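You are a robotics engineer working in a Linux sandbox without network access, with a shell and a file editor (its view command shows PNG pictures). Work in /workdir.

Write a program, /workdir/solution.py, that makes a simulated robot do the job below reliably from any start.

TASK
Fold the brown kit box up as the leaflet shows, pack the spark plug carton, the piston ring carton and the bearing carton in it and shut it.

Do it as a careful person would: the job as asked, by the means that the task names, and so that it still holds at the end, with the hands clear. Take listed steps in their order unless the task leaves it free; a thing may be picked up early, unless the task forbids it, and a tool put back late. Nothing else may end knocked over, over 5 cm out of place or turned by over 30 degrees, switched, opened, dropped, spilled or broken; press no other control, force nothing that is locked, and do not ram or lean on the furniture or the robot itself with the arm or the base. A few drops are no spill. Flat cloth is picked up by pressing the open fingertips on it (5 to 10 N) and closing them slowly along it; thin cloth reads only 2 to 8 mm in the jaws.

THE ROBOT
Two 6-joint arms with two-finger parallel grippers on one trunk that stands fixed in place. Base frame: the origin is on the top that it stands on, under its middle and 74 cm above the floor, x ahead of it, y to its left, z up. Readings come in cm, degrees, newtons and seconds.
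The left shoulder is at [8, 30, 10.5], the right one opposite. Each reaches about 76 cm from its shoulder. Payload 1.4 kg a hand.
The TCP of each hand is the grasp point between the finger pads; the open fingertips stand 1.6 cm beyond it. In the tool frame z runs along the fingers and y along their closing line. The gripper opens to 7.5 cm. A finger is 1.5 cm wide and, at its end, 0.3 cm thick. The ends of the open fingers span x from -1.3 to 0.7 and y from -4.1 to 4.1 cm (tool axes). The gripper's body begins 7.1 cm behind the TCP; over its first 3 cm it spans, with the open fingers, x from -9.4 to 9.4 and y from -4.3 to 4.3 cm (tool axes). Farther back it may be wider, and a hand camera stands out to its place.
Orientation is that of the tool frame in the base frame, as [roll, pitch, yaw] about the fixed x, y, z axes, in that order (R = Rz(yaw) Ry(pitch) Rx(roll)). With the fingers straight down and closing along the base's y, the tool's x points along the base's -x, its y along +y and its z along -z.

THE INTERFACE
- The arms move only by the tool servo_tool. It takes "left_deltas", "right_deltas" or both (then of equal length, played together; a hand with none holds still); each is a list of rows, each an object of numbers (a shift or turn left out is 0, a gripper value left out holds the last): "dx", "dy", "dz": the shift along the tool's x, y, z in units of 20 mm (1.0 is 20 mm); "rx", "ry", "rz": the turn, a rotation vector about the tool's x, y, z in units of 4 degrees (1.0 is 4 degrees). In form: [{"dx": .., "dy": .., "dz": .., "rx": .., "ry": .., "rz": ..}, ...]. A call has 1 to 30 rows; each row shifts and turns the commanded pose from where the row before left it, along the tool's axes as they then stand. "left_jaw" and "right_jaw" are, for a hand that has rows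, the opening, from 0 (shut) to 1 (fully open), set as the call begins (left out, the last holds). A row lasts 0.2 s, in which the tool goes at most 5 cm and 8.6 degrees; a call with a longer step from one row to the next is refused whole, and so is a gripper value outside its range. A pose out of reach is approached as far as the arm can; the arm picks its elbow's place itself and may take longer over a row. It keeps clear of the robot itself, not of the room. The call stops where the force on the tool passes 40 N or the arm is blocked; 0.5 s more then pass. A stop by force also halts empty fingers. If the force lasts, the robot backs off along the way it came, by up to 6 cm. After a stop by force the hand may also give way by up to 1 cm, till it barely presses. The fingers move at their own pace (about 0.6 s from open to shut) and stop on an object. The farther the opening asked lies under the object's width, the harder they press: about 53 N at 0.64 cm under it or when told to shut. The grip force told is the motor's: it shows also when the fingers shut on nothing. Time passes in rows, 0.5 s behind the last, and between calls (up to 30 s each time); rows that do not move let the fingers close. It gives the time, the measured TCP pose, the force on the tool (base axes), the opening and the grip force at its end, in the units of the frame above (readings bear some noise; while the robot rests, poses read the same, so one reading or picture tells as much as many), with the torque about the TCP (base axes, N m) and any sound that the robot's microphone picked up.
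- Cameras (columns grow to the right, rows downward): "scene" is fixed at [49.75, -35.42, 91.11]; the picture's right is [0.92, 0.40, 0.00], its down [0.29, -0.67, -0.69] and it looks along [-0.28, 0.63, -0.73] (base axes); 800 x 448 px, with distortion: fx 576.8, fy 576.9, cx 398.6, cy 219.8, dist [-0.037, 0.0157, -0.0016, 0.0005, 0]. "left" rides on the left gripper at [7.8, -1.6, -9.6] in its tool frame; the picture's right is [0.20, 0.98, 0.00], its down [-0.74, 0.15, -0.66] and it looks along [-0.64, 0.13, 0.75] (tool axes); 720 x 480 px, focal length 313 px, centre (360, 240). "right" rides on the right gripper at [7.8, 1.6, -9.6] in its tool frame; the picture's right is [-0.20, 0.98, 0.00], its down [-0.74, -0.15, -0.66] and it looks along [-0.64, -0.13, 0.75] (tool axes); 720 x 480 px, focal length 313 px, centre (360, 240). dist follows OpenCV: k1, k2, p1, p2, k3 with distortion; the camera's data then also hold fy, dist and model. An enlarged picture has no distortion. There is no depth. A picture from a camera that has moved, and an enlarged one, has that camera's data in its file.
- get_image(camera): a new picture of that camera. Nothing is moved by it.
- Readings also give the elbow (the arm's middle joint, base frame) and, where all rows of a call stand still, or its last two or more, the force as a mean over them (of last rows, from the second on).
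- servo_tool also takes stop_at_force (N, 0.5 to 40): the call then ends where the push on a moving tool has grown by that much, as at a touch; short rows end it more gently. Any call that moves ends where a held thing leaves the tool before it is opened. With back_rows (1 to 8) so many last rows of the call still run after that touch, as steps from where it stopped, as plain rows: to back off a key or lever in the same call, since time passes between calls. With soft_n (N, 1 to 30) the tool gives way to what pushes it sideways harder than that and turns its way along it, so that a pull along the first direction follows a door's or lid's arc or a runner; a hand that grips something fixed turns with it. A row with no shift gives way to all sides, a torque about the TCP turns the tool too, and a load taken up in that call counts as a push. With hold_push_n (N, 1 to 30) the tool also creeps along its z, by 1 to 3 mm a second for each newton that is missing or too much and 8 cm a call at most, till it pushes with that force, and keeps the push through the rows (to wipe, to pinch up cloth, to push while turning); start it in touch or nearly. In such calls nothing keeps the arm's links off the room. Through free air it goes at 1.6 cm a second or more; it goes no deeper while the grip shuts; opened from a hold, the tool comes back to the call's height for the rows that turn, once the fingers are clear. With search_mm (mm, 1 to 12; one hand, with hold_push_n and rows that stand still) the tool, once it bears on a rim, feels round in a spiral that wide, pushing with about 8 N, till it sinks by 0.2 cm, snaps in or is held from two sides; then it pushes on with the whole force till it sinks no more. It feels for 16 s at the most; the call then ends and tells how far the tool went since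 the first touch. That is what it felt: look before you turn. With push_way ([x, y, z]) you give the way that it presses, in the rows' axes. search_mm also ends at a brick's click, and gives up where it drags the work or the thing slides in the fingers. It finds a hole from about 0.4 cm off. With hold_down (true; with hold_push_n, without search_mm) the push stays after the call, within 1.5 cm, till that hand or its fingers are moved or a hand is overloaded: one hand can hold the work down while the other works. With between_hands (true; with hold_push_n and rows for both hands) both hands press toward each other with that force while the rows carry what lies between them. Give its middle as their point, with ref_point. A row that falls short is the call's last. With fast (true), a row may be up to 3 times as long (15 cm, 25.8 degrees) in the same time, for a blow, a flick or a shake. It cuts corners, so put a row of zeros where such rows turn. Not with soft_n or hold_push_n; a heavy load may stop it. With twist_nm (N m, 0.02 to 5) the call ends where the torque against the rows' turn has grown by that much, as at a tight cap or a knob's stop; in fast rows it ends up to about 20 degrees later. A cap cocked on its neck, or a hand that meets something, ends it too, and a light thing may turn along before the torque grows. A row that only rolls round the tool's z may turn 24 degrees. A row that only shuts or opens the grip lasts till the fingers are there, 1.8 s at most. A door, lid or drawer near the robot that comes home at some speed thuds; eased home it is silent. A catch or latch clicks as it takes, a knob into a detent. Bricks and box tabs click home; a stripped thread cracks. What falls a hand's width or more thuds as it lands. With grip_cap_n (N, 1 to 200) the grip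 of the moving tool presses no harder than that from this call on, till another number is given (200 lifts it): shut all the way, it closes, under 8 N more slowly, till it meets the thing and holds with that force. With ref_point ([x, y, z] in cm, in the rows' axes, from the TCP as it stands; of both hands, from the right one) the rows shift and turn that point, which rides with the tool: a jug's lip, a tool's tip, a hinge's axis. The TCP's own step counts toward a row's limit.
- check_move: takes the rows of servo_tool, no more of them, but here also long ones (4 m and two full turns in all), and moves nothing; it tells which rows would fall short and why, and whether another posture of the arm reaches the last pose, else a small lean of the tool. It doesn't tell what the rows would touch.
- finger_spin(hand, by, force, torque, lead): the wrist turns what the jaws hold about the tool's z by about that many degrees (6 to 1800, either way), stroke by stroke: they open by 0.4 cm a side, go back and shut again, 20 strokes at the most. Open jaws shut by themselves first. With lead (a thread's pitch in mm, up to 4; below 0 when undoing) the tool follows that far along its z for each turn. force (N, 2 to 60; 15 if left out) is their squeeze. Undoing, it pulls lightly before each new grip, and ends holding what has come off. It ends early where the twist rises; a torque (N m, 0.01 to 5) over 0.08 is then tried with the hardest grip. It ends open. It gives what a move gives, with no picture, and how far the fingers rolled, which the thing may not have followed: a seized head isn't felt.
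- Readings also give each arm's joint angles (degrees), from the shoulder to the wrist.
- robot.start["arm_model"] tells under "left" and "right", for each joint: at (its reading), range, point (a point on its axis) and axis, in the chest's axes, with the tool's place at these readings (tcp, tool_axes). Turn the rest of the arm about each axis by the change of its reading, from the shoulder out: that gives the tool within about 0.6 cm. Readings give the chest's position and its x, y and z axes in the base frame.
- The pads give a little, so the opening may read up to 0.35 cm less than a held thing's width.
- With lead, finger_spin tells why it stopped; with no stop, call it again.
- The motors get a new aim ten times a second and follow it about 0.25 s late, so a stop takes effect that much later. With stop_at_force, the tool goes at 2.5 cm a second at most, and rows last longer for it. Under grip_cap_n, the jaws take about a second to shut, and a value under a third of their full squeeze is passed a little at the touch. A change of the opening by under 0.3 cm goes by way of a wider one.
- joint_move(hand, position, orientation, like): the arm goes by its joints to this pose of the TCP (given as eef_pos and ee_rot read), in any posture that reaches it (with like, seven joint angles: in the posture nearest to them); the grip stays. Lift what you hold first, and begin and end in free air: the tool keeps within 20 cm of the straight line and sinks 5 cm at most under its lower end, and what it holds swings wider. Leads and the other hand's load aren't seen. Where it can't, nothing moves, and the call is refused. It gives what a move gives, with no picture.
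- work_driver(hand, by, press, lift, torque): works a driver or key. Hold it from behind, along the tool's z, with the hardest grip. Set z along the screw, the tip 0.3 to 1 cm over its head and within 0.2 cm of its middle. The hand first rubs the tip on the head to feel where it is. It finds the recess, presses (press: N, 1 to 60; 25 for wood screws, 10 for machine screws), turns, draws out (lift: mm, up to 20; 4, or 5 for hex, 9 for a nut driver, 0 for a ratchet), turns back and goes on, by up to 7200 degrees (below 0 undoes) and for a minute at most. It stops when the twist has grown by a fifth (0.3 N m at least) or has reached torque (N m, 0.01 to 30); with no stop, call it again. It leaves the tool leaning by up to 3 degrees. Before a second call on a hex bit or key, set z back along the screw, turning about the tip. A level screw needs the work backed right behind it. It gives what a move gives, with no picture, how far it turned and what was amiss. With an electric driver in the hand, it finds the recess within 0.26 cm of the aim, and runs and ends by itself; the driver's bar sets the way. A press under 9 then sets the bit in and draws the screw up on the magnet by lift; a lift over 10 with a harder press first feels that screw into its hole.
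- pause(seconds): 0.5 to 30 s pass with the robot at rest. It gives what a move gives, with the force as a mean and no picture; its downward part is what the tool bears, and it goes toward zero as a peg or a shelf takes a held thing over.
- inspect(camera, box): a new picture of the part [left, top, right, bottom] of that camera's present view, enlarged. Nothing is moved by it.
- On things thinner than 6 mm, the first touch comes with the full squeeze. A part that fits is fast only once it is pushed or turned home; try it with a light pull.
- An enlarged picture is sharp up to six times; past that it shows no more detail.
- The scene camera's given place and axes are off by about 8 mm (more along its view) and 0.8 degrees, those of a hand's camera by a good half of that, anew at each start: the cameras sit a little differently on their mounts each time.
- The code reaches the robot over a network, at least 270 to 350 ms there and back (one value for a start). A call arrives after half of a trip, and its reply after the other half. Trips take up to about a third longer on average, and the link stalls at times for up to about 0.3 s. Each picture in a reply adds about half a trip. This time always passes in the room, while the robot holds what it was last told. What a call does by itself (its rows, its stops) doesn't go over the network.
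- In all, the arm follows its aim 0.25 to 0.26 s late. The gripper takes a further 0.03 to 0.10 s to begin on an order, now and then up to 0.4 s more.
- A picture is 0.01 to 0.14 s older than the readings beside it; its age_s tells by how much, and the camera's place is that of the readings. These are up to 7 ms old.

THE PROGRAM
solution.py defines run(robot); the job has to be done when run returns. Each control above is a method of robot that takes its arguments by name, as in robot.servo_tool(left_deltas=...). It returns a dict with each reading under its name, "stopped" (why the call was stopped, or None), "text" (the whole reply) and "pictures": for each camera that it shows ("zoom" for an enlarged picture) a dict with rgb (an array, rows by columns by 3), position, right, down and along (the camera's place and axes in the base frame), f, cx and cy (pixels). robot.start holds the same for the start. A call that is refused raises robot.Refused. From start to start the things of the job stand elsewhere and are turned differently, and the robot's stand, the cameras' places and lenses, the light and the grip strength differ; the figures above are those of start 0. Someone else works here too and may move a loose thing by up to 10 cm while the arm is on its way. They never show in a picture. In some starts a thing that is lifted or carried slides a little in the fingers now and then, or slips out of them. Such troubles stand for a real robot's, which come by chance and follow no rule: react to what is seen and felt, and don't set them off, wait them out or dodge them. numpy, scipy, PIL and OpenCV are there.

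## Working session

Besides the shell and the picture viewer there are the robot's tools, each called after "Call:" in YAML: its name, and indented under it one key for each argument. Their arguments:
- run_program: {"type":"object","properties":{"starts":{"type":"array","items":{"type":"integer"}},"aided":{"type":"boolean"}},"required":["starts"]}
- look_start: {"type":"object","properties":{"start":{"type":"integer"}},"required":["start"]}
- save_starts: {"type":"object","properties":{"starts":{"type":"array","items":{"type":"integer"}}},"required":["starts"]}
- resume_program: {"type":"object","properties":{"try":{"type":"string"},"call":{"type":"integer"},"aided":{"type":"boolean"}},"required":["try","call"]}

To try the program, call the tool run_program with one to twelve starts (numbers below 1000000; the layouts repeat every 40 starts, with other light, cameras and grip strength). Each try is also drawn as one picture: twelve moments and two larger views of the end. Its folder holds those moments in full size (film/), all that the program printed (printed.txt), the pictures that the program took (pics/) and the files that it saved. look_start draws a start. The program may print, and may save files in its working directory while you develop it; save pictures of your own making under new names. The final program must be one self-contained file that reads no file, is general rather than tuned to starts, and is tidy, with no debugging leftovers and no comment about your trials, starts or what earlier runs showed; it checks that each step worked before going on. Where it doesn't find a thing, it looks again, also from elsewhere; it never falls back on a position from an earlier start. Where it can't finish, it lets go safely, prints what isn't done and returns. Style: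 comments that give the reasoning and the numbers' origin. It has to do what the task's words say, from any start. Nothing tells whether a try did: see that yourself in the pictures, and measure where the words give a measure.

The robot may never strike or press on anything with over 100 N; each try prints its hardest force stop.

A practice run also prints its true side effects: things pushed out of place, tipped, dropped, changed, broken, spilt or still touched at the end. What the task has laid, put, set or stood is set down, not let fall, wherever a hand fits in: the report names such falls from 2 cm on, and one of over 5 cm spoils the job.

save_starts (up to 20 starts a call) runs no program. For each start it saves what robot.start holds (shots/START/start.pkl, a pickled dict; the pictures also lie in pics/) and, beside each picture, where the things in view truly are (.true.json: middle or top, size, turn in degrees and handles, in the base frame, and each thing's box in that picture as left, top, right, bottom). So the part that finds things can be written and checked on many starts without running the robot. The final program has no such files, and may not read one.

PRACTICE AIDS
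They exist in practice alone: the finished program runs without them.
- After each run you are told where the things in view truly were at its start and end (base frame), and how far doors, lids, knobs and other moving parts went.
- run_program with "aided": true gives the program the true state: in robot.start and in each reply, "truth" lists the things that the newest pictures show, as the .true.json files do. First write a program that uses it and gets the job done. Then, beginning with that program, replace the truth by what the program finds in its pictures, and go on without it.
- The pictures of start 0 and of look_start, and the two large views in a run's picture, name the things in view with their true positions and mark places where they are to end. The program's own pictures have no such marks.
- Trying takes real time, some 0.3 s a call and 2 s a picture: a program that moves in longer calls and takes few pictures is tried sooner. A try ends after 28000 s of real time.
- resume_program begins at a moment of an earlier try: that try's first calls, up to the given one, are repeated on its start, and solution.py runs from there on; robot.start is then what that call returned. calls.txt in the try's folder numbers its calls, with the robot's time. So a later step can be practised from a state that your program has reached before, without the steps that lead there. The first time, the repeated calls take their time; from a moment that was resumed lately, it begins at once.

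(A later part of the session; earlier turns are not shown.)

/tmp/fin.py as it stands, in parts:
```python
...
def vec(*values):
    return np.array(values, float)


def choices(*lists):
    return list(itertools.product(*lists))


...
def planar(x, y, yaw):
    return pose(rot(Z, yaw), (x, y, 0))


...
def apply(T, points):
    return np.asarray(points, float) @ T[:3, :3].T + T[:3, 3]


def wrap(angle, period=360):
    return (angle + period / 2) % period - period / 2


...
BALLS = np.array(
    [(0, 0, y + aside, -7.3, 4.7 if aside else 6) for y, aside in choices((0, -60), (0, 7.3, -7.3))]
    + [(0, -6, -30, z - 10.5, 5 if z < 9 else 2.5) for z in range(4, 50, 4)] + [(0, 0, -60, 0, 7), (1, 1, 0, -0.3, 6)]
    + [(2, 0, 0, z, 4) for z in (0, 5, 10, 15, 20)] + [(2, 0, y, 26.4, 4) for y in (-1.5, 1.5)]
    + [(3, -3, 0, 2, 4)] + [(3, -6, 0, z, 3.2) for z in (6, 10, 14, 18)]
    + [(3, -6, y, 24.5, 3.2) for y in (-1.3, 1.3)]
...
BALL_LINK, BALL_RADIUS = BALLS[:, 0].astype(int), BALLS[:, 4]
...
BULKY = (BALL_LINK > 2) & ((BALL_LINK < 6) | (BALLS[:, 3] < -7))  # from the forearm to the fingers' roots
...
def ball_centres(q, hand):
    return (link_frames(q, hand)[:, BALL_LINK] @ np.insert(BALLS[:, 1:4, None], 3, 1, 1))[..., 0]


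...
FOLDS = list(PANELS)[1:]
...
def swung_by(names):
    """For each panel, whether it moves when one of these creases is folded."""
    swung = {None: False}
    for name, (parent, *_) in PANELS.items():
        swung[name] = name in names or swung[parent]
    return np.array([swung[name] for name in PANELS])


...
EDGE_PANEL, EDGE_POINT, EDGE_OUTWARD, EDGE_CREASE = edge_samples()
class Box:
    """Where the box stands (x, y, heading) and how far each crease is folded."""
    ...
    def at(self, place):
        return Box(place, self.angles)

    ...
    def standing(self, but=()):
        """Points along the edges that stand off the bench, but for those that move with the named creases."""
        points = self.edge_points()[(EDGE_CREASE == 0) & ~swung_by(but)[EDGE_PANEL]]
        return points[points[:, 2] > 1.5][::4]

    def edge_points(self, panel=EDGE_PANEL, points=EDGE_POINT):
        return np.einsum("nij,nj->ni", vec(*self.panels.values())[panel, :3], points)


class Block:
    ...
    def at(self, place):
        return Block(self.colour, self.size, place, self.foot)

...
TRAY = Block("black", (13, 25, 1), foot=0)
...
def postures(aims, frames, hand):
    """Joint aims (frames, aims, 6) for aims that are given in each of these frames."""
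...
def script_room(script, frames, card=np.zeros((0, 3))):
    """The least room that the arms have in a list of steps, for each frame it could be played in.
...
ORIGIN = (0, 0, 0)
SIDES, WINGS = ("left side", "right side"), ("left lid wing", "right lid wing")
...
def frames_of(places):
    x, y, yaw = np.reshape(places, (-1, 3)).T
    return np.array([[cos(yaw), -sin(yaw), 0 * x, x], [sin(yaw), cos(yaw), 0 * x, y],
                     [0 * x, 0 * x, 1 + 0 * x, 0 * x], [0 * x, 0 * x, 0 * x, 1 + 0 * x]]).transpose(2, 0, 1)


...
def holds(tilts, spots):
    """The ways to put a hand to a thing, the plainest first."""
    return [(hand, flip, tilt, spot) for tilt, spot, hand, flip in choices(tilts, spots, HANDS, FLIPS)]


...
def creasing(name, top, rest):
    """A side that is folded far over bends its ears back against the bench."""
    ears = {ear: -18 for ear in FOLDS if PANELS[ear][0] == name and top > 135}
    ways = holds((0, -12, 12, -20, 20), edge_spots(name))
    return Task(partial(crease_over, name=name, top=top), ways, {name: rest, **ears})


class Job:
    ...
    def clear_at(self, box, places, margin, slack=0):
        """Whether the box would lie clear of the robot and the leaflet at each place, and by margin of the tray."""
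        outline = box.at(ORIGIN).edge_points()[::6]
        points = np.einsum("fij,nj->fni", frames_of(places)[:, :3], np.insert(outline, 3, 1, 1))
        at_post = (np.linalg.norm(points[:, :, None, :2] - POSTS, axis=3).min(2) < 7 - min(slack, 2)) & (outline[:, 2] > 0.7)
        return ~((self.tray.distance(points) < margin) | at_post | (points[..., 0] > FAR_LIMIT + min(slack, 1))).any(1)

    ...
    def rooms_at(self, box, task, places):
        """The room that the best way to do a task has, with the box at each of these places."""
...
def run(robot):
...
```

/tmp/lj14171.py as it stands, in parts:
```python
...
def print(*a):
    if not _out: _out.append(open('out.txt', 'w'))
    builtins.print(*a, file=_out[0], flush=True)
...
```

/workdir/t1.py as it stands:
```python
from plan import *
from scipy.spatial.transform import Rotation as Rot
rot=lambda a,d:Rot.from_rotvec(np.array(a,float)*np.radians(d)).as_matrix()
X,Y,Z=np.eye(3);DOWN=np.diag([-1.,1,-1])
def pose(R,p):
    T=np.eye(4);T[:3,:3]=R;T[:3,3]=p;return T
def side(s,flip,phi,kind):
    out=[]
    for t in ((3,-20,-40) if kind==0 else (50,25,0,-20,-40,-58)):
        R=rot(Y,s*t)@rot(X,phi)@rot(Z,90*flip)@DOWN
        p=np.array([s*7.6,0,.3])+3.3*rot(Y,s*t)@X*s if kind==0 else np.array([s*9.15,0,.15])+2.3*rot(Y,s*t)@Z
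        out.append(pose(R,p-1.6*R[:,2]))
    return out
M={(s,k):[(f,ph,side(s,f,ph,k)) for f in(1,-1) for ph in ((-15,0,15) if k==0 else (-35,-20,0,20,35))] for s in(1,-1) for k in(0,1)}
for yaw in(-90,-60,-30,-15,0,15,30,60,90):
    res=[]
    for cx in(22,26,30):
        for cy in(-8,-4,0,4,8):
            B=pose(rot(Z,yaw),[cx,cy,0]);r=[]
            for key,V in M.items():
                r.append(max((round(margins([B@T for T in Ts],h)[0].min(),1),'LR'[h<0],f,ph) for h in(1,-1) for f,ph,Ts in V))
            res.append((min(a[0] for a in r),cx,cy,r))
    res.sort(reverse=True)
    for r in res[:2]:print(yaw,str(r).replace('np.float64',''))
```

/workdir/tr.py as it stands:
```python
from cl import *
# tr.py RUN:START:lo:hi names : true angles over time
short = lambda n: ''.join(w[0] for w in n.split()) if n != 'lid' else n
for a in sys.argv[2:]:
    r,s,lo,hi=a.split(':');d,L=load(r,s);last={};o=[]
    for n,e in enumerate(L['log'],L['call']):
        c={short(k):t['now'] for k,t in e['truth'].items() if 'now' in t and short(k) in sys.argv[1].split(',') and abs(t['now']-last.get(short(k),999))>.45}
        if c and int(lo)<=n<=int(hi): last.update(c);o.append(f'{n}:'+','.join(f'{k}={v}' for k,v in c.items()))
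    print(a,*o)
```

```bash
cd /workdir; cat /tmp/t1.py; cat mk; cat src/dev.py | head -130; cat src/a_arm.py | sed -n 120,252p
```

```text
import runpy,subprocess,numpy as np,time
subprocess.run('cat /workdir/src/[a-g]_*.py > /tmp/fin.py',shell=True)
globals().update(runpy.run_path('/tmp/fin.py'))
A={n:(90 if any(k in n for k in('side','ear','front wall','top','inner','wing')) else 0) for n in FOLDS};A['lid flap']=63
b=Box(ORIGIN,A)
places=vec(*choices(range(16,35,2),range(-10,25,2),range(140,230,8)))
F=frames_of(places)
best=np.full(len(places),-9.)
for tilt,ft,flip,ff in choices((20,35),(15,25),FLIPS,FLIPS):
    r=script_room(crease_back(b,'right',flip,tilt,ff,ft,0),F,b.standing(BACK));best=np.maximum(best,r)
    if r.max()>1.5: print(flip,tilt,ff,ft,round(r.max(),1),places[r.argmax()],(r>1.5).sum(),(r>3).sum())
print((best>1.5).sum())
#!/bin/bash
# mk 'P dict' [exp.py] [out]: development build;  mk final
cd /workdir
if [ "$1" = final ]; then cat src/[a-g]_*.py > solution.py; else (cat src/[a-g]_*.py; echo "P = {**globals().get('P', {}), **dict($1)}"; cat src/dev.py ${2:-/dev/null}) > ${3:-solution.py}; fi


# ---- development only
import pickle, builtins, time, traceback, base64, types
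np.set_printoptions(precision=1, suppress=True, linewidth=200)
P = globals().get('P', {})
_out = []
def print(*a):
    if not _out: _out.append(open('out.txt', 'w'))
    builtins.print(*a, file=_out[0], flush=True)
short = lambda n: ''.join(w[0] for w in n.split()) if n != 'lid' else n
fm = lambda v, d=1: str(np.round(v, d).tolist()).replace(' ', '').replace('.0,', ',').replace('.0]', ']')
class Spy:
    def __init__(s, robot):
        s.r, s.start, s.Refused, s.truth, s.log, s.local, s.fresh, s.looks = robot, robot.start, robot.Refused, {}, [], type(robot).__name__ == 'Sim', {}, []
        s.note('start', robot.start, {})
    n = property(lambda s: len(s.log) - 1 + P.get('call', 0))
    def note(s, name, r, k):
        if 'left_eef_pos' in r: s.last = r
        s.now = {t['name'].replace('brown kit box ', ''): t for t in r.get('truth', [])}; s.truth.update(s.now); s.fresh.update(s.now if name == 'get_image' else {})
        s.log.append(dict(name=name, read={k: v for k, v in s.last.items() if k not in ('pictures', 'truth', 'text')}, truth=s.now, pics={c: {k: v for k, v in (p or {}).items() if k != 'rgb'} for c, p in r['pictures'].items()}))
        extra = [l for l in r['text'].split('\n') if l and not l.startswith(('clock', 'left_', 'right_', 'chest', 'left joints', 'right joints', 'stops so'))]
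        if extra and name == 'servo_tool': print('  !', s.n, [e[:160] for e in extra])
        return r
    def __getattr__(s, name): return lambda **k: s.note(name, getattr(s.r, name)(**k), k)
    G = np.eye(4)
    def place(s, n): t = s.truth[n]; return place_of(s.G @ planar(*t['centre'][:2], t['yaw']))
    def box(s): return Box(s.place('brown kit box'), {n: s.truth[n]['now'] for n in FOLDS if n in s.truth})
NAMES = dict(black='spares tray', yellow='spark plug carton', blue='piston ring carton', green='bearing carton')
class DevEyes(Eyes):
    def picture(e, hand):
        v = super().picture(hand); v.n = e.s.n; v.read = e.s.log[-1]['read']; v.truth = e.s.now; return v
    def match(e, view, guesses, names, spreads=(0, 12)):
        rec = dict(n=view.n, hand=view.hand, state=e.state.copy(), cov=e.covariance.copy(), guesses=[(g.place, g.angles) for g in guesses], names=list(names), spreads=spreads, read=view.read, grey=view.grey, truth=view.truth, G=e.s.G)
        f = super().match(view, guesses, names, spreads)
        if not e.__dict__.get('quiet'):
            e.s.looks.append(dict(rec, fit=f and (f.box.place, f.box.angles, f.state))); e.tags.append(view.hand[0] + ('%d/%d' % (100 * f.borne.sum() / f.seen.sum(), f.seen.sum()) + '?' * len(doubtful(f, names)) if f else '-'))
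        return f
    def search_box(e, box, views):
        e.quiet = 1; b = super().search_box(box, views); e.quiet = 0; print(e.s.n, 'search', fm(b.place)); return b
    def judge(e, b, tag, names):
        s = e.s; o = [s.n, tag, *e.tags, fm(b.place)]; e.tags = []; bad = False
        if 'brown kit box' in s.fresh:
            t = s.box(); d = b.place - t.place; d[2] = wrap(d[2]); o += ['d' + fm(d)]; bad = np.hypot(*d[:2]) > (1.2 if s.G[0, 3] else 2.5) or abs(d[2]) > 4
            for n in FOLDS:
                if n in s.fresh:
                    m = abs(b.angles[n] - t.angles[n])
                    if n in names or m > 5: o += ['%s=%.0f(%.0f)' % (short(n), b.angles[n], t.angles[n])]
                    bad |= m > (40 if n in ('wall top', 'inner wall') else 14)
            if bad:
                o += ['WRONG']
                if P.get('fix'): b = Box(t.place, {**b.angles, **{n: t.angles[n] for n in FOLDS if n in s.fresh}})
        else: o += ['%s=%.0f' % (short(n), b.angles[n]) for n in names]
        if tag == 'look' or names or bad: print(*o)
        return b
    def find_box(e, guesses, names=(), count=1):
        e.s.fresh = {}; e.tags = []
        try: b = super().find_box(guesses, names, count)
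        except Trouble as t:
            print('LOST', t, *e.tags)
            if not P.get('fix'): raise
            b = guesses[0]
        return e.judge(b, 'look', names)
    def glance(e, hand, *g):
        e.s.fresh = {}; e.tags = []; b = super().glance(hand, *g)
        if not b: print(e.s.n, 'GLANCE fails')
        return b and (e.judge(b, 'glance', BACK) if g[1:] else b)
class TrueEyes(DevEyes):
    def picture(e, hand):
        e.s.get_image(camera=hand); v = View.__new__(View); v.lens = e.lenses[hand]; v.camera = e.arms.pose(hand) @ v.lens.mount; v.free = v.lens.past_gripper(OPEN); return v
    def find_box(e, guesses, names=(), count=1):
        e.tags = []; used = {}
        for k in range(min(count, 2)): e.view_of(guesses[0].edge_points()[EDGE_CREASE == 0][::5], swung_by(names)[EDGE_PANEL[EDGE_CREASE == 0][::5]] + .15, [HANDS[k]] if count > 1 else HANDS, used)
        b = e.s.box(); print(e.s.n, 'look', fm(b.place), *['%s=%.0f' % (short(n), b.angles[n]) for n in names]); return b
    def glance(e, hand, *g): return e.s.box()
    def find_all(e):
        e.survey(); return e.s.box(), TRAY.at(e.s.place('spares tray')), {n: c.at(e.s.place(n)) for n, c in CARTONS.items()}
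class DevJob(Job):
    def make_room(j, task):
        w = super().make_room(task); script = task.script; f = getattr(script, 'func', script)
        print(j.s.n, '>', f.__name__, short(getattr(script, 'keywords', {}).get('name', '')), *w, 'room %.1f' % script_room(script(j.box.at(ORIGIN), *w), [j.box.frame], j.box.at(ORIGIN).standing(task.outcome))[0]); return w
    def move_box(j, goal): print(j.s.n, 'move box to', fm(goal)); super().move_box(goal)
    def move_tray(j, goal): print(j.s.n, 'move tray to', fm(goal)); super().move_tray(goal)
    def look(j, *a, **k):
        if j.s.local and a and list(a[0].values()) == [24]: j.s.r.fold({n: 22 for n in a[0]}, j.s.r.d.eq_active[-1])
        if 'places' in k: print(j.s.n, 'to', fm(k['places'][-1], 0))
        super().look(*a, **k); j.keep()
    def keep(j):
        e = j.eyes; j.kept[j.s.n] = dict(state=e.state.copy(), cov=e.covariance.astype('f4'), greys=dict(e.greys), lenses={h: vars(l) for h, l in e.lenses.items()}, box=(j.box.place, j.box.angles), tray=j.tray.place, home=j.tray_home, front=j.tray_hand, cartons={n: c.place for n, c in j.cartons.items()}, G=j.s.G, step=j.step)
_spot, _run = spot, run
def run(robot):
    global spot, sag
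    s = Spy(robot); K = P.get('kept') and pickle.loads(base64.b64decode(P['kept']))
    if s.local: sag = lambda q: 0
    a = Arms(s); E = TrueEyes if s.local else DevEyes
    if s.local or K:
        s.start = dict(s.start, pictures={h: dict(rgb=np.zeros((480, 720, 3)), f=313, cx=360, cy=240, position=apply(a.sent[h], (7.8, -1.6 * SIDE[h], -9.6)), **{k: a.sent[h][:3, :3] @ v for k, v in dict(right=(.2 * SIDE[h], .98, 0), down=(-.74, .15 * SIDE[h], -.66), along=(-.64, .13 * SIDE[h], .75)).items()}) for h in HANDS})
    e = E(a); j = DevJob(a, e); e.s = j.s = s; e.tags = []; j.kept = {}
    def spot(view, block, spread, *least):
        n = NAMES[block.colour]; f = block.at(s.place(n)) if s.local else _spot(view, block, spread, *least); d = ''
        if f and n in s.now and not s.local: d = f.place - s.place(n); d[2] = wrap(d[2], 90 if block.colour == 'blue' else 180); d = 'd' + fm(d)
        print(s.n, 'spot', block.colour, fm(f.place) if f else 'NONE', d, *(['z', s.now[n]['centre'][2], s.now[n].get('tilt', '')] if n in s.now else [])); return f
    if K:
        e.believe(K['state'], K['cov'].astype(float) + 1e-6 * np.eye(59)); e.greys = K['greys']; e.first_pictures = {h: [0] * 7 for h in HANDS}
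        for h in HANDS: vars(e.lenses[h]).update(K['lenses'][h])
        j.box, j.tray, j.tray_home, j.tray_hand, s.G = Box(*K['box']), TRAY.at(K['tray']), K['home'], K['front'], K['G']; j.cartons = {n: CARTONS[n].at(p) for n, p in K['cartons'].items()}; j.keep_above([j.box])
    elif P.get('first'):
        j.box, j.tray, j.cartons = e.find_all(); j.tray_hand = 'left' if j.tray.place[1] > j.box.place[1] else 'right'
    try:
        j.step = P.get('first', K['step'] if K else 0)
        if 'exp' in globals(): exp(s, a, j)
        for j.step, (name, step) in list(enumerate(j.steps()))[j.step:P.get('last', 99) + 1]:
            print('==', j.step, name, 'call', s.n, 'clock', round(s.last['clock']))
            try: step()
            except Trouble as t:
                if not P.get('go') or j.step == 0: raise
                print('TROUBLE', t); a.back_off()
            if j.step == 0 and 'brown kit box' in s.truth and not s.local: s.G = j.box.frame @ np.linalg.inv(s.box().frame); print('errors', fm(e.state[:18]), fm(e.state[18:36]))
            if s.local and s.r.__dict__.get('clicked'): s.r.d.eq_active[-3:] = True
        print('DONE')
    except Exception as t:
        print('TROUBLE', t if isinstance(t, Trouble) else '|'.join(l.strip() for l in traceback.format_exc().split('\n') if '^^' not in l)[-330:]); a.back_off()
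    finally:
        if not s.local: pickle.dump(dict(log=s.log, looks=s.looks, kept=j.kept, lenses={h: vars(l) for h, l in e.lenses.items()}, call=P.get('call', 0)), open('log.pkl', 'wb'))
    for h in HANDS:
        with suppress(Trouble): a.park(h)
    s.get_image(camera='scene')
    print('END clock', round(s.last['clock']), *['%s=%.0f' % (short(k), t['now']) for k, t in s.truth.items() if 'now' in t])
    unrolled = -cos(pitch) * out - sin(pitch) * up
    roll = atan2(unrolled[1], unrolled[0])
    far, high = np.hypot(wrist[..., 0], wrist[..., 1]) - 2 - WRIST * sin(pitch), wrist[..., 2] + WRIST * cos(pitch)
    bend = (far ** 2 + high ** 2 - UPPER_ARM ** 2 - FOREARM ** 2) / (2 * UPPER_ARM * FOREARM)
    bend = np.degrees(np.arccos(np.clip(bend, -1, 1)))
    shoulder = atan2(far, high) - atan2(FOREARM * sin(bend), UPPER_ARM + FOREARM * cos(bend))
    elbow, side = bend + FOREARM_KINK, SIDE[hand]
    return np.stack([-side * heading, shoulder, elbow, 180 - pitch - shoulder - elbow, 90 + side * swing, side * roll], -1)


def link_frames(q, hand):
    """Frames (n, 7, 3, 4) of the root and the six links; mirror images for the right arm."""
    q = np.atleast_2d(q)[:, :, None]
    out, across = cos(q[:, 0]) * X - sin(q[:, 0]) * Y, sin(q[:, 0]) * X + cos(q[:, 0]) * Y

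    def tilted(angle):
        return sin(angle) * out + cos(angle) * Z

    upper, fore, last = np.cumsum(q[:, 1:4], 1).transpose(1, 0, 2)
    root = arm_root("left") + 0 * out
    shoulder = root + 2 * out
    elbow = shoulder + UPPER_ARM * tilted(upper)
    knuckle = elbow + FOREARM * tilted(fore - FOREARM_KINK)
    wrist = knuckle + WRIST * tilted(last)
    z = sin(q[:, 4]) * tilted(last) - cos(q[:, 4]) * across
    unrolled = tilted(last + 90)
    x = cos(q[:, 5]) * unrolled - sin(q[:, 5]) * np.cross(z, unrolled)
    links = [(X + 0 * out, Z + 0 * out, root), (out, Z + 0 * out, root),
             (tilted(upper + 90), tilted(upper), shoulder), (tilted(fore + 90), tilted(fore), elbow),
             (unrolled, tilted(last), knuckle), (unrolled, z, wrist), (x, z, wrist + HAND_Z * z + HAND_X * x)]
    frames = np.stack([np.stack([a, np.cross(c, a), c, p], 2) for a, c, p in links], 1)
    frames[:, :, 1] *= SIDE[hand]
    return frames


def tool_pose(q, hand):
    frame = link_frames(q, hand)[0, 6]
    return pose(frame[:, :3] * (1, SIDE[hand], 1), frame[:, 3])


def sag(q):
    """How far the arm's weight bends the joints beyond their readings; fitted to pictures of the flat blank."""
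    lever = sin(q[1:4].sum())
    return vec(0, 0.5 * sin(q[1]), 0.3 * lever, 0.8 * lever, 0.4 * cos(q[4]), 0)


def true_pose(q, errors, hand):
    """The TCP for read joint angles, given the errors of the six joints' zeros and of the root's place."""
    return misplaced(errors[6:12]) @ tool_pose(q + errors[:6] + sag(q), hand)


def reading_for(T, errors, hand):
    q = joints(np.linalg.inv(misplaced(errors[6:12])) @ T, hand) - errors[:6]
    return q - sag(q)


def give(q, hand, force, point):
    """How far the aim must lie beyond the postures q for the soft joints to push with force at a point of the tool."""
    point = np.c_[np.atleast_2d(point) * (1, SIDE[hand], 1), np.ones(len(q))]
    places = [np.einsum("nij,nj->ni", link_frames(q + nudge, hand)[:, 6], point) for nudge in (0, *0.01 * np.eye(6))]
    torques = np.stack([((place - places[0]) / 100 / np.radians(0.01) * force).sum(1) for place in places[1:]], 1)
    return np.degrees(torques / STIFFNESS)


# Balls (link, x, y, z, radius) that wrap both arms' feet, the pole between them, one arm, its hand and camera
# and, last, its open fingers. Their sizes are fitted to where check_move says that the arm meets the robot.
BALLS = np.array(
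    [(0, 0, y + aside, -7.3, 4.7 if aside else 6) for y, aside in choices((0, -60), (0, 7.3, -7.3))]
    + [(0, -6, -30, z - 10.5, 5 if z < 9 else 2.5) for z in range(4, 50, 4)] + [(0, 0, -60, 0, 7), (1, 1, 0, -0.3, 6)]
    + [(2, 0, 0, z, 4) for z in (0, 5, 10, 15, 20)] + [(2, 0, y, 26.4, 4) for y in (-1.5, 1.5)]
    + [(3, -3, 0, 2, 4)] + [(3, -6, 0, z, 3.2) for z in (6, 10, 14, 18)]
    + [(3, -6, y, 24.5, 3.2) for y in (-1.3, 1.3)]
    + [(4, 0, 0, 2, 3.2), (4, -4, 0, 3.5, 3), (4, -7, 0, 7.4, 3.2), (4, -4, 0, 7.4, 3.2)]
    + [(5, 0, 0, 0, 3.3), (5, 0, 0, 3, 3.2), (6, -4.4, 0, -11, 3.4)]
    + [(6, x, y, -8.6, 2.3) for x in (-7.5, -4, -0.5) for y in (-2.3, 2.3)]
    + [(6, 8.5, -2, -11, 2.1), (6, 4, -1, -12, 1.5)]
    + [(6, -2.5, y, -5.5, 2.2) for y in (-4, 4)] + [(6, 0, 0, 0, 1)]
    + [(6, x, y * side, z, radius) for side in (-1, 1)
       for x, y, z, radius in ((-0.7, 3.8, -0.2, 1.1), (-0.6, 4.6, -4.4, 1.5), (-7.2, 4.1, -6.5, 2.4))], float)
BALL_LINK, BALL_RADIUS = BALLS[:, 0].astype(int), BALLS[:, 4]
SPREAD = np.arange(len(BALLS)) >= len(BALLS) - 6
BULKY = (BALL_LINK > 2) & ((BALL_LINK < 6) | (BALLS[:, 3] < -7))  # from the forearm to the fingers' roots
ARM_BALLS, BODY_BALLS = BALL_LINK > 1, BALL_LINK < 3
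# The distance at which two balls touch, for the pairs that count: an arm's hand against its own root and upper
# arm, all of it against the rest of the robot. Where the hands work together, their scripts keep the fingers apart.
TOUCH = np.add.outer(BALL_RADIUS, BALL_RADIUS)
OWN_TOUCH = np.where((BALL_LINK[:, None] > 4) | (BALLS[:, 2] < -20), TOUCH, -99)[ARM_BALLS][:, BODY_BALLS]
ARMS_TOUCH = np.where((np.minimum.outer(BALL_LINK, BALL_LINK) > 3) & (SPREAD | SPREAD[:, None]),
                      -99, TOUCH)[ARM_BALLS][:, ARM_BALLS]


def ball_centres(q, hand):
    return (link_frames(q, hand)[:, BALL_LINK] @ np.insert(BALLS[:, 1:4, None], 3, 1, 1))[..., 0]


def least_gap(these, those, touch):
    """For each posture the least distance between two sets of points, less that at which each pair touches."""
    squares = (these ** 2).sum(2)[:, :, None] + (those ** 2).sum(2)[:, None] - 2 * these @ those.transpose(0, 2, 1)
    return (np.sqrt(abs(squares)) - touch).min((1, 2), initial=99)


def own_room(q, hand, only_aimed=False):
    """For each posture the least room, in cm, to the joints' stops (4 degrees count 1), to full stretch,
    to the robot itself and, if the arm really gets there, to what stands round the work."""
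    q = np.atleast_2d(q)
    bend = q[:, 2] - FOREARM_KINK
    slack = UPPER_ARM + FOREARM - np.hypot(UPPER_ARM + FOREARM * cos(bend), FOREARM * sin(bend))
    room = np.minimum(np.minimum(q - JOINT_MIN, JOINT_MAX - q).min(1) / 4, slack)
    fit = room > 0
    centres = ball_centres(q[fit], hand)
    own = least_gap(centres[:, ARM_BALLS], centres[:, BODY_BALLS], OWN_TOUCH)
    beyond = FAR_LIMIT + 3.5 + 0.6 * centres[..., 2] - centres[..., 0] - BALL_RADIUS
    above = 5 * (centres[..., 2] - BALL_RADIUS + 1)[:, BULKY]  # heights are known much better than the rest
    room[fit] = np.minimum(room[fit], own if only_aimed else np.c_[own, beyond, above].min(1))
    return room


def arms_gap(q):
    """The gap between the two arms, less 1 cm for their corners; q gives each one posture, or one for every moment."""
    return least_gap(*(ball_centres(q[hand], hand)[:, ARM_BALLS] for hand in HANDS), ARMS_TOUCH) - 1


def wrist_gap(q, hand, points):
    """For each posture the gap between the wrist, with the gripper's body and the camera, and its own set of points."""
    wrist = BULKY & (BALL_LINK > 3)
    return least_gap(points, ball_centres(q, hand)[:, wrist], BALL_RADIUS[wrist])


def finger_room(T, opening, points):
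    """How far the nearest point lies outside the fingers: wedges, straight toward the camera and slanted away from it."""
    x, y, z = apply(np.linalg.inv(T), points).T
    back, outside = TIP - z, abs(y) - opening / 2
    return np.max([-back, x - 0.7, -0.7 * (x + 0.6 + 0.9 * back), -outside, outside - 0.3 - 0.25 * back], 0).min()
```

```bash
cd /workdir; cat > /tmp/t2.py <<'E'
import runpy,subprocess,numpy as np,time
subprocess.run('cat /workdir/src/[a-g]_*.py > /tmp/fin.py',shell=True)
globals().update(runpy.run_path('/tmp/fin.py'))
A={n:(90 if any(k in n for k in('side','ear','front wall','top','inner','wing')) else 0) for n in FOLDS};A['lid flap']=21;A['right lid wing']=64
j=Job(None,None); j.tray=TRAY.at((29.5,31,90)); j.tray_hand='left'
places=vec(*choices(range(16,35,2),range(-24,25,2),range(-180,180,8)))
for name,oth in (('right lid wing',93),('right lid wing',0),('left lid wing',93),('left lid wing',0)):
  for flap in (0,21):
    A.update({w:(64 if w==name else oth) for w in WINGS}); A['lid flap']=flap
    b=Box(ORIGIN,A); t=creasing(name,158,93)
    ok=j.clear_at(b,places,4.5); p=places[ok]
    r=j.rooms_at(b,t,p)
    print(name,oth,flap,'max %.1f'%r.max(),p[r.argmax()],(r>1.5).sum(),(r>2.5).sum(),'near', [(p[i].tolist(),round(r[i],1)) for i in np.argsort(-r*(abs(wrap(p[:,2]-180))<50))[:4]])
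E
python3 /tmp/t2.py; for n in 6 11 28 31 19 24; do echo == $n; grep -E "> crease_over .lw|> crease_over lf|> crease_back|> shut_lid|> pinch_up .lw" runs/056_start$n/out.txt | cut -c1-100; done
```

```text
right lid wing 93 0 max 1.7 [32. -8. 36.] 9 0 near [([32.0, 10.0, 164.0], np.float64(0.7)), ([24.0, 10.0, -164.0], np.float64(0.7)), ([22.0, 10.0, -164.0], np.float64(0.7)), ([22.0, 8.0, -148.0], np.float64(0.7))]
right lid wing 93 21 max 1.8 [32. -8. 36.] 9 0 near [([32.0, 10.0, 164.0], np.float64(0.7)), ([24.0, 8.0, -156.0], np.float64(0.7)), ([24.0, 8.0, -164.0], np.float64(0.7)), ([22.0, 8.0, -148.0], np.float64(0.7))]
right lid wing 0 0 max 4.5 [ 32. -14.  36.] 140 61 near [([24.0, 10.0, -164.0], np.float64(2.1)), ([22.0, 10.0, -164.0], np.float64(1.9)), ([32.0, 10.0, 164.0], np.float64(0.8)), ([24.0, 8.0, -164.0], np.float64(0.8))]
right lid wing 0 21 max 3.7 [ 30. -24.  20.] 142 40 near [([24.0, 10.0, -164.0], np.float64(2.1)), ([22.0, 10.0, -164.0], np.float64(1.9)), ([32.0, 10.0, 164.0], np.float64(0.8)), ([24.0, 8.0, -164.0], np.float64(0.8))]
left lid wing 93 0 max 1.8 [ 28.   8. 148.] 6 0 near [([32.0, 6.0, 140.0], np.float64(1.8)), ([28.0, 8.0, 148.0], np.float64(1.8)), ([32.0, 4.0, 140.0], np.float64(1.8)), ([30.0, 8.0, 148.0], np.float64(1.8))]
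left lid wing 93 21 max 1.7 [ 30.   8. 148.] 6 0 near [([30.0, 8.0, 148.0], np.float64(1.7)), ([28.0, 8.0, 148.0], np.float64(1.7)), ([32.0, 4.0, 140.0], np.float64(1.7)), ([32.0, 6.0, 140.0], np.float64(1.7))]
left lid wing 0 0 max 4.7 [ 18. -16. -44.] 81 25 near [([32.0, 8.0, 156.0], np.float64(3.5)), ([32.0, 8.0, 140.0], np.float64(3.3)), ([32.0, 6.0, 156.0], np.float64(3.2)), ([32.0, 8.0, 148.0], np.float64(3.1))]
left lid wing 0 21 max 4.3 [ 18. -16. -44.] 81 32 near [([32.0, 8.0, 156.0], np.float64(3.5)), ([32.0, 6.0, 156.0], np.float64(3.1)), ([28.0, 10.0, 164.0], np.float64(2.8)), ([32.0, 4.0, 156.0], np.float64(2.7))]
== 6
430 > pinch_up llw right -1 -10 0 room 3.3
452 > crease_over llw right -1 12 0 room 2.8
467 > crease_over llw right -1 12 -0.5 room 1.8
490 > pinch_up rlw right 1 0 0 room 4.0
514 > crease_over rlw right 1 0 0 room 3.1
541 > crease_over rlw left -1 20 0 room 0.7
553 > crease_over lf right -1 0 0 room 4.4
584 > crease_back  right -1 35 1 25 room 2.4
695 > shut_lid  right -1 35 -20 room 2.0
== 11
485 > pinch_up llw right -1 -10 0 room 3.5
507 > crease_over llw right -1 20 0 room 4.2
522 > crease_over llw right -1 12 -0.5 room 2.0
544 > pinch_up rlw right 1 0 0 room 4.4
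567 > crease_over rlw right 1 0 0 room 3.0
594 > crease_over rlw left -1 20 0 room 0.7
606 > crease_over lf right -1 0 0 room 4.5
626 > crease_back  right -1 35 1 25 room 2.8
752 > shut_lid  right -1 35 -20 room 2.2
== 28
474 > pinch_up llw right -1 0 0 room 3.0
486 > pinch_up llw right -1 0 0 room 3.4
508 > crease_over llw right -1 20 0 room 3.2
533 > crease_over llw right -1 20 0 room 3.0
545 > pinch_up rlw right 1 0 0 room 3.1
569 > crease_over rlw right 1 0 0 room 3.0
596 > crease_over rlw left -1 20 0 room 0.8
608 > crease_over lf right -1 0 0 room 4.5
639 > crease_back  right -1 35 1 25 room 3.1
746 > shut_lid  right -1 35 -20 room 2.2
== 31
445 > pinch_up llw right -1 -10 0 room 3.8
459 > pinch_up llw right -1 0 0.5 room 2.5
481 > crease_over llw right -1 12 0 room 3.5
506 > crease_over llw left 1 -20 -0.5 room 2.5
519 > pinch_up rlw left -1 10 -0.5 room 2.0
531 > pinch_up rlw left -1 10 0 room 1.6
553 > crease_over rlw right 1 -12 0 room 3.1
578 > crease_over rlw left -1 20 0 room 0.7
590 > crease_over lf right -1 0 0 room 4.4
610 > crease_back  right -1 35 1 25 room 2.2
709 > shut_lid  right -1 35 -20 room 2.2
== 19
388 > pinch_up llw right -1 0 0 room 3.1
402 > pinch_up llw right -1 0 -0.5 room 2.7
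424 > crease_over llw right -1 20 0 room 4.2
439 > crease_over llw right -1 12 0 room 1.6
461 > pinch_up rlw right 1 0 0 room 4.5
484 > crease_over rlw right 1 0 0 room 3.1
509 > crease_over rlw left -1 20 0 room 0.7
521 > crease_over lf right -1 0 0 room 4.5
551 > crease_back  right -1 35 1 25 room 2.5
652 > shut_lid  right -1 35 -20 room 2.2
== 24
439 > pinch_up rlw left 1 0 0 room 2.5
451 > pinch_up rlw left 1 0 -0.5 room 3.1
473 > crease_over rlw left 1 -20 0 room 3.4
499 > crease_over rlw left 1 -20 -0.5 room 2.1
511 > pinch_up llw left -1 0 0 room 3.2
534 > crease_over llw left -1 12 0 room 2.6
571 > crease_over llw right 1 -20 0 room 0.8
598 > crease_over lf left 1 -12 3 room 3.6
618 > crease_back  left 1 -35 -1 25 room 3.7
725 > shut_lid  left 1 -35 20 room 2.2
```

```bash
cd /workdir; cat > /tmp/t3.py <<'E'
import runpy,subprocess,numpy as np,time
subprocess.run('cat /workdir/src/[a-g]_*.py > /tmp/fin.py',shell=True)
globals().update(runpy.run_path('/tmp/fin.py'))
A={n:(90 if any(k in n for k in('side','ear','front wall','top','inner','wing')) else 0) for n in FOLDS};A['lid flap']=21;A['right lid wing']=64
j=Job(None,None); j.tray=TRAY.at((29.5,31,90)); j.tray_hand='left'
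places=vec(*choices(range(16,35,2),range(-24,25,2),range(110,250,8)))
for name,oth in (('right lid wing',93),('left lid wing',93)):
    A.update({w:(64 if w==name else oth) for w in WINGS})
    b=Box(ORIGIN,A); t=creasing(name,158,93)
    ok=j.clear_at(b,places,4.5); p=places[ok]; F=frames_of(p)
    for way in holds((0,12,-12,20,-20,28,-28,35,-35),[0]):
        r0=script_room(t.script(b,*way),F); 
        if r0.max()<.5: continue
        r=script_room(t.script(b,*way),F,b.standing(t.outcome))
        print(name,way,'free max %.1f n>1.5: %d'%(r0.max(),(r0>1.5).sum()),p[r0.argmax()],'| with card %.1f'%r.max(),(r>1.5).sum(),p[r.argmax()])
E
python3 /tmp/t3.py
```

```text
right lid wing ('right', 1, 0, 0) free max 0.7 n>1.5: 0 [ 32.   4. 150.] | with card 0.7 0 [ 32.   4. 150.]
right lid wing ('right', 1, -12, 0) free max 0.7 n>1.5: 0 [ 32.   6. 158.] | with card 0.7 0 [ 32.   6. 158.]
right lid wing ('left', -1, 20, 0) free max 2.1 n>1.5: 2 [ 24.  10. 198.] | with card 0.5 0 [ 20.  10. 198.]
right lid wing ('left', -1, 28, 0) free max 3.5 n>1.5: 14 [ 24.  10. 198.] | with card 0.8 0 [ 26.   6. 198.]
right lid wing ('right', 1, -28, 0) free max 0.5 n>1.5: 0 [ 32.  10. 166.] | with card 0.5 0 [ 32.  10. 166.]
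right lid wing ('left', -1, 35, 0) free max 4.4 n>1.5: 38 [ 26.   8. 198.] | with card 1.3 0 [ 22.   8. 206.]
right lid wing ('right', 1, -35, 0) free max 0.7 n>1.5: 0 [ 30.  12. 174.] | with card 0.7 0 [ 30.  12. 174.]
left lid wing ('right', -1, 0, 0) free max 2.3 n>1.5: 6 [ 32.   6. 142.] | with card 1.4 0 [ 28.   8. 150.]
left lid wing ('right', -1, 12, 0) free max 3.2 n>1.5: 9 [ 32.   8. 142.] | with card 0.7 0 [ 26.   2. 166.]
left lid wing ('left', 1, -12, 0) free max 1.7 n>1.5: 2 [ 16.   8. 214.] | with card 0.5 0 [ 16.   6. 214.]
left lid wing ('right', -1, 20, 0) free max 3.4 n>1.5: 17 [ 30.  10. 158.] | with card 0.7 0 [ 26.   6. 166.]
left lid wing ('left', 1, -20, 0) free max 4.7 n>1.5: 17 [ 16.   8. 222.] | with card 0.5 0 [ 16.   6. 206.]
left lid wing ('right', -1, 28, 0) free max 3.5 n>1.5: 15 [ 30.  10. 158.] | with card 0.8 0 [ 30.   8. 158.]
left lid wing ('left', 1, -28, 0) free max 4.2 n>1.5: 39 [ 16.   6. 214.] | with card 0.9 0 [ 18.   6. 214.]
left lid wing ('right', 1, -28, 0) free max 0.6 n>1.5: 0 [ 24. -24. 206.] | with card 0.6 0 [ 24. -24. 206.]
left lid wing ('right', -1, 35, 0) free max 1.1 n>1.5: 0 [ 32.   6. 150.] | with card 1.1 0 [ 32.   6. 150.]
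left lid wing ('left', 1, -35, 0) free max 1.1 n>1.5: 0 [ 18.  -4. 222.] | with card 1.1 0 [ 18.  -4. 222.]
```

```bash
cd /workdir; cat > /tmp/t4.py <<'E'
import runpy,subprocess,numpy as np,time
globals().update(runpy.run_path('/tmp/fin.py'))
np.set_printoptions(precision=1,suppress=True)
A={n:(90 if any(k in n for k in('side','ear','front wall','top','inner','wing')) else 0) for n in FOLDS};A['lid flap']=21;A['right lid wing']=64;A['left lid wing']=93
b=Box(ORIGIN,A); name='right lid wing'; t=creasing(name,158,93)
pts=b.edge_points()[(EDGE_CREASE==0)&~swung_by([name])[EDGE_PANEL]]; pts=pts[pts[:,2]>1.5]
for way,pl in ((('left',-1,20,0),(24,10,198)),(('left',-1,28,0),(24,10,198)),(('left',-1,35,0),(26,8,198)),(('left',-1,35,0),(22,8,206)),(('left',-1,42,0),(26,8,198)),(('right',1,0,0),(32,4,150))):
    F=planar(*pl); s=t.script(b,*way); q=postures(s[3].aims[-1:],[F],way[0])[0]
    q0=postures([a._replace(force=0*a.force) for a in s[3].aims[-1:]],[F],way[0])[0]
    for qq in (q0,q):
        c=apply(np.linalg.inv(F),ball_centres(qq,way[0])[0]); w=np.where(BULKY&(BALL_LINK>3))[0]
        d=np.linalg.norm(c[w,None]-pts,axis=2)-BALL_RADIUS[w,None]
        o=np.argsort(d.min(1))[:2]
        print(way,pl,qq[0],[(BALLS[w[i]].tolist(),c[w[i]],round(d[i].min(),1),pts[d[i].argmin()]) for i in o[:1]])
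E
python3 /tmp/t4.py; python3 tr.py llw,rlw,lf 56:6:538:556; python3 cl.py 56:6:541:553
```

```text
('left', -1, 20, 0) (24, 10, 198) [ 45.2  64.7  54.1  75.1  21.3 -22.8] [([5.0, 0.0, 0.0, 3.0, 3.2], array([-8.3, 19.7,  7. ]), np.float64(-0.8), array([-8.4, 19.9,  4.7]))]
('left', -1, 20, 0) (24, 10, 198) [ 45.5  66.6  54.9  72.4  26.8 -24.4] [([5.0, 0.0, 0.0, 3.0, 3.2], array([-8.1, 19.7,  4.8]), np.float64(-2.8), array([-8.4, 19.9,  4.7]))]
('left', -1, 28, 0) (24, 10, 198) [44.2 51.9 78.9 43.4 19.4 -4.7] [([5.0, 0.0, 0.0, 3.0, 3.2], array([-8.1, 17.5,  6.9]), np.float64(-0.8), array([-8.4, 18.3,  4.7]))]
('left', -1, 28, 0) (24, 10, 198) [44.5 53.8 79.9 42.5 25.4 -6.3] [([5.0, 0.0, 0.0, 3.0, 3.2], array([-7.8, 17.2,  4.8]), np.float64(-2.4), array([-8.5, 17.4,  4.4]))]
('left', -1, 35, 0) (26, 8, 198) [43.6 49.3 86.3 19.3 19.8 13.3] [([6.0, 8.5, -2.0, -11.0, 2.1], array([1.9, 6.5, 5. ]), np.float64(-0.3), array([3.7, 6.6, 4.5]))]
('left', -1, 35, 0) (26, 8, 198) [43.9 51.3 87.5 20.  25.2 11.7] [([5.0, 0.0, 0.0, 3.0, 3.2], array([-7.2, 15.1,  4.4]), np.float64(-1.5), array([-8.5, 15.6,  3.4]))]
('left', -1, 35, 0) (22, 8, 206) [ 44.2  41.8 104.4  -8.8  24.6  32.2] [([6.0, 8.5, -2.0, -11.0, 2.1], array([1.9, 6.5, 5. ]), np.float64(-0.3), array([3.7, 6.6, 4.5]))]
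('left', -1, 35, 0) (22, 8, 206) [ 44.5  43.8 105.6  -6.6  28.9  30.6] [([5.0, 0.0, 0.0, 3.0, 3.2], array([-7.2, 14.9,  4.5]), np.float64(-1.4), array([-8.5, 15.6,  3.4]))]
('left', -1, 42, 0) (26, 8, 198) [ 43.2  44.1 101.   -7.6  22.2  29.6] [([6.0, 8.5, -2.0, -11.0, 2.1], array([3.5, 5.9, 4.4]), np.float64(-1.4), array([3.7, 6.6, 4.5]))]
('left', -1, 42, 0) (26, 8, 198) [ 43.6  46.1 102.2  -5.5  26.5  27.9] [([6.0, 8.5, -2.0, -11.0, 2.1], array([4.3, 5.4, 2.5]), np.float64(-0.5), array([3.2, 6.6, 2.6]))]
('right', 1, 0, 0) (32, 4, 150) [ 29.3  40.7 108.9  82.1  37.2 -57.8] [([5.0, 0.0, 0.0, 3.0, 3.2], array([-7.5, 15.8,  6.7]), np.float64(-0.3), array([-8.5, 17.4,  4.4]))]
('right', 1, 0, 0) (32, 4, 150) [ 29.4  41.5 108.9  75.6  39.6 -59.2] [([5.0, 0.0, 0.0, 3.0, 3.2], array([-7.8, 15.4,  5.4]), np.float64(-1.2), array([-8.5, 16.5,  3.9]))]
56:6:538:556 538:rlw=62.1 540:lf=22.4 542:llw=93.2 546:rlw=64.6 547:rlw=155.6 549:rlw=109.8 550:rlw=91.6
56:6:541:553
  542 l [[13.77,20.57,7.51],[10.65,20.59,9.15]] z [-0.44,0.33,-0.84] o 3.52 F [-1,-4,-1] q [85,31,75,60,118,-1]
  542 r [[4.13,48.04,14.96],[2.4,44.4,14.94]] z [-0.16,0.08,-0.98] o 4.03 F [-0,1,0] q [-10,2,93,77,90,1]
  544 l [[13.68,20.37,5.01],[10.57,20.42,6.65]] z [-0.44,0.33,-0.84] o 3.52 F [0,-0,1] q [85,31,80,55,118,-1]
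  545 l [[11.55,20.34,0.92],[8.35,20.39,2.38]] z [-0.39,0.32,-0.86] o 3.52 F [1,2,1] q [81,32,88,44,114,-4]
  546 l [9.82,20.41,1.74] z [-0.39,0.32,-0.86] o 0.22 F [0,-0,2] q [81,32,88,44,114,-5]
  547 l [7.01,20.19,0.76] z [0.87,0.31,-0.39] o 0.22 F [5,-2,10] q [46,66,50,87,24,-32]
  549 l [7.82,20.4,1.85] z [0.32,0.32,-0.89] o 0.22 F [-1,-0,-1] q [59,36,80,52,65,-10]
  550 l [[10.49,20.35,2.8],[6.53,20.37,2.22]] z [0.14,0.32,-0.94] o 4.0 F [-1,2,0] q [65,32,83,50,78,-9]
  551 l [[10.66,20.3,6.66],[6.66,20.3,6.49]] z [0.04,0.32,-0.95] o 4.0 F [0,-1,-1] q [68,30,77,58,84,-8]
  552 l [[8.24,9.64,19.7],[6.72,6.32,18.06]] z [0.26,0.33,-0.91] o 4.0 F [-1,2,2] q [47,6,85,80,67,37]
```

```bash
cd /workdir; for n in 2 4 14 6 11 28 31 19 24 32 35; do c=$(grep "> roll_front" runs/056_start$n/out.txt | tail -1 | cut -d' ' -f1); grep "> roll_front" runs/056_start$n/out.txt; grep -i "click" runs/056_start$n/out.txt | cut -c1-80|head -2; python3 tr.py fw,wt,iw,lfe,rfe 56:$n:$((c+6)):$((c+20)); done
```

```text
403 > roll_front  left 1 -10 room 3.7
  ! 416 ['heard: click, click']
56:2:409:423 409:iw=20.0,wt=62.1,fw=24.8,rfe=92.0,lfe=93.3 410:wt=74.8,iw=30.7,fw=44.3 411:wt=62.3,iw=27.3,fw=90.6,rfe=93.1 413:wt=79.9,iw=31.1 414:iw=47.8,wt=96.5,lfe=92.5,rfe=92.4 415:iw=108.9,fw=89.9,wt=71.2,lfe=89.6,rfe=89.6 416:iw=95.7,wt=84.8 418:iw=94.4
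427 > roll_front  left 1 -10 room 3.7
451 > roll_front  left 1 0 room 3.5
  ! 464 ['heard: click, click']
56:4:457:471 457:wt=60.0,iw=54.6,fw=51.1,rfe=88.0,lfe=89.5 459:fw=90.5,rfe=92.2,lfe=92.3 460:rfe=93.2,lfe=93.4 461:rfe=93.9,lfe=94.0 462:iw=68.4,wt=76.6,rfe=92.5 463:iw=109.7,fw=90.0,wt=70.4,lfe=89.6,rfe=89.6 464:iw=95.4,wt=85.1 466:fw=89.5,iw=94.5
411 > roll_front  right -1 10 room 3.7
436 > roll_front  right -1 0 room 3.5
  ! 449 ['heard: click, click']
56:14:442:456 442:wt=55.5,iw=60.1,fw=51.7,lfe=89.4,rfe=89.2 444:fw=90.5,rfe=91.8,lfe=91.6 445:rfe=93.2,lfe=93.0 446:rfe=94.4,lfe=94.2 447:iw=84.4,wt=66.8,rfe=90.1,lfe=90.0 448:iw=112.9 449:fw=89.6,iw=97.7,wt=82.7,rfe=89.6 451:iw=96.8
394 > roll_front  left 1 -10 room 3.7
  ! 407 ['heard: click, click']
56:6:400:414 400:iw=17.9,wt=52.5,fw=31.9,rfe=90.4,lfe=95.2 401:wt=66.6,fw=54.6,iw=30.5 402:wt=52.8,iw=25.5,fw=90.6,rfe=94.7 404:wt=69.7,iw=41.4 405:iw=52.3,wt=94.3,lfe=92.5,rfe=92.3 406:iw=109.8,fw=90.0,wt=70.3,lfe=89.6,rfe=89.6 407:iw=96.6,wt=83.8 409:fw=89.5,iw=95.9,wt=83.3
437 > roll_front  left 1 -10 room 3.7
  ! 450 ['heard: click, click']
56:11:443:457 443:iw=14.0,wt=54.9,fw=35.7,rfe=94.5,lfe=93.5 444:wt=69.1,fw=59.1,iw=24.5 445:wt=55.1,iw=20.7,fw=90.6,lfe=94.9 446:lfe=96.1,rfe=96.1 447:wt=78.6,iw=27.4,lfe=97.0,rfe=97.0 448:iw=48.2,wt=97.0,lfe=92.6,rfe=92.5 449:iw=110.5,fw=90.0,wt=69.6,lfe=89.6,rfe=89.6 450:iw=97.5,wt=82.9 452:fw=89.5,iw=96.5
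438 > roll_front  left 1 -10 room 3.7
  ! 451 ['heard: click, click']
56:28:444:458 444:iw=16.9,wt=58.2,fw=21.3,rfe=92.0,lfe=90.5 446:fw=90.5 447:lfe=91.7 448:wt=73.2,iw=26.1,lfe=92.3 449:iw=47.3,wt=97.0,lfe=91.4 450:iw=109.7,fw=89.9,wt=70.4,lfe=89.6,rfe=89.6 451:iw=96.6,wt=83.8 453:iw=95.5
397 > roll_front  left 1 -10 room 3.7
  ! 410 ['heard: click, click']
56:31:403:417 403:iw=14.3,wt=59.9,fw=31.7,rfe=91.5,lfe=92.2 404:wt=73.2,fw=55.6,iw=23.6 405:wt=60.2,iw=20.8,fw=90.6,lfe=93.5,rfe=93.5 406:lfe=94.7,rfe=94.7 407:wt=79.4,iw=24.9 408:iw=46.9,wt=97.6,lfe=91.9,rfe=92.4 409:iw=109.6,fw=90.0,wt=70.5,lfe=89.6,rfe=89.6 410:iw=96.1,wt=84.3 412:fw=89.5,iw=94.9
352 > roll_front  left 1 -10 room 3.7
  ! 365 ['heard: click, click']
56:19:358:372 358:iw=17.3,wt=52.9,fw=36.3,rfe=93.6,lfe=93.8 359:wt=64.2,fw=58.5,iw=26.0 360:wt=53.1,iw=23.4,fw=90.6,lfe=94.3,rfe=94.3 361:lfe=95.1,rfe=95.1 362:wt=72.0,iw=27.8,lfe=96.1,rfe=96.1 363:iw=45.4,wt=95.7,lfe=92.6,rfe=92.6 364:iw=105.7,fw=89.8,wt=74.6,lfe=89.6,rfe=89.6 365:iw=95.8,wt=84.7 367:iw=94.9
377 > roll_front  right -1 10 room 3.7
402 > roll_front  right -1 0 room 3.3
  ! 416 ['heard: click, click']
56:24:408:422 408:wt=55.1,iw=57.5,fw=51.7,rfe=89.0,lfe=89.2 411:fw=90.5,lfe=91.8,rfe=91.8 412:lfe=93.0,rfe=93.0 413:lfe=93.8,rfe=93.8 414:iw=73.8,wt=74.1 415:iw=111.3,wt=68.7,rfe=89.7,lfe=89.7 416:fw=89.9,iw=97.5,wt=82.9 418:iw=96.8,wt=82.4
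374 > roll_front  left 1 -10 room 3.7
TROUBLE the inner wall's tabs do not click into their slots
56:32:380:394 380:iw=17.6,wt=54.3,fw=34.8,rfe=91.6,lfe=95.7 381:wt=65.7,fw=58.5,iw=26.5 382:wt=54.6,iw=23.9,fw=90.6,rfe=95.2 383:lfe=96.4,rfe=96.2 384:wt=76.0,iw=29.5,lfe=97.1,rfe=97.0 385:iw=44.3,wt=96.7,lfe=92.7,rfe=92.7 386:iw=101.8,wt=70.6,lfe=91.5,rfe=91.4 387:fw=89.7,iw=106.9,wt=69.9,lfe=89.6,rfe=89.6
443 > roll_front  right -1 10 room 3.7
TROUBLE the inner wall's tabs do not click into their slots
56:35:449:463 449:iw=17.5,wt=54.6,fw=34.9,lfe=91.5,rfe=93.6 450:wt=65.1,iw=26.2,fw=58.0 451:wt=54.9,iw=23.9,fw=90.6,lfe=93.4 452:rfe=94.6,lfe=94.5 453:wt=77.5,iw=30.8,rfe=95.5,lfe=95.4 454:iw=49.7,wt=96.6,rfe=91.7,lfe=91.4 455:iw=110.5,fw=90.0,wt=69.5,rfe=89.6,lfe=89.6 458:iw=109.0
```

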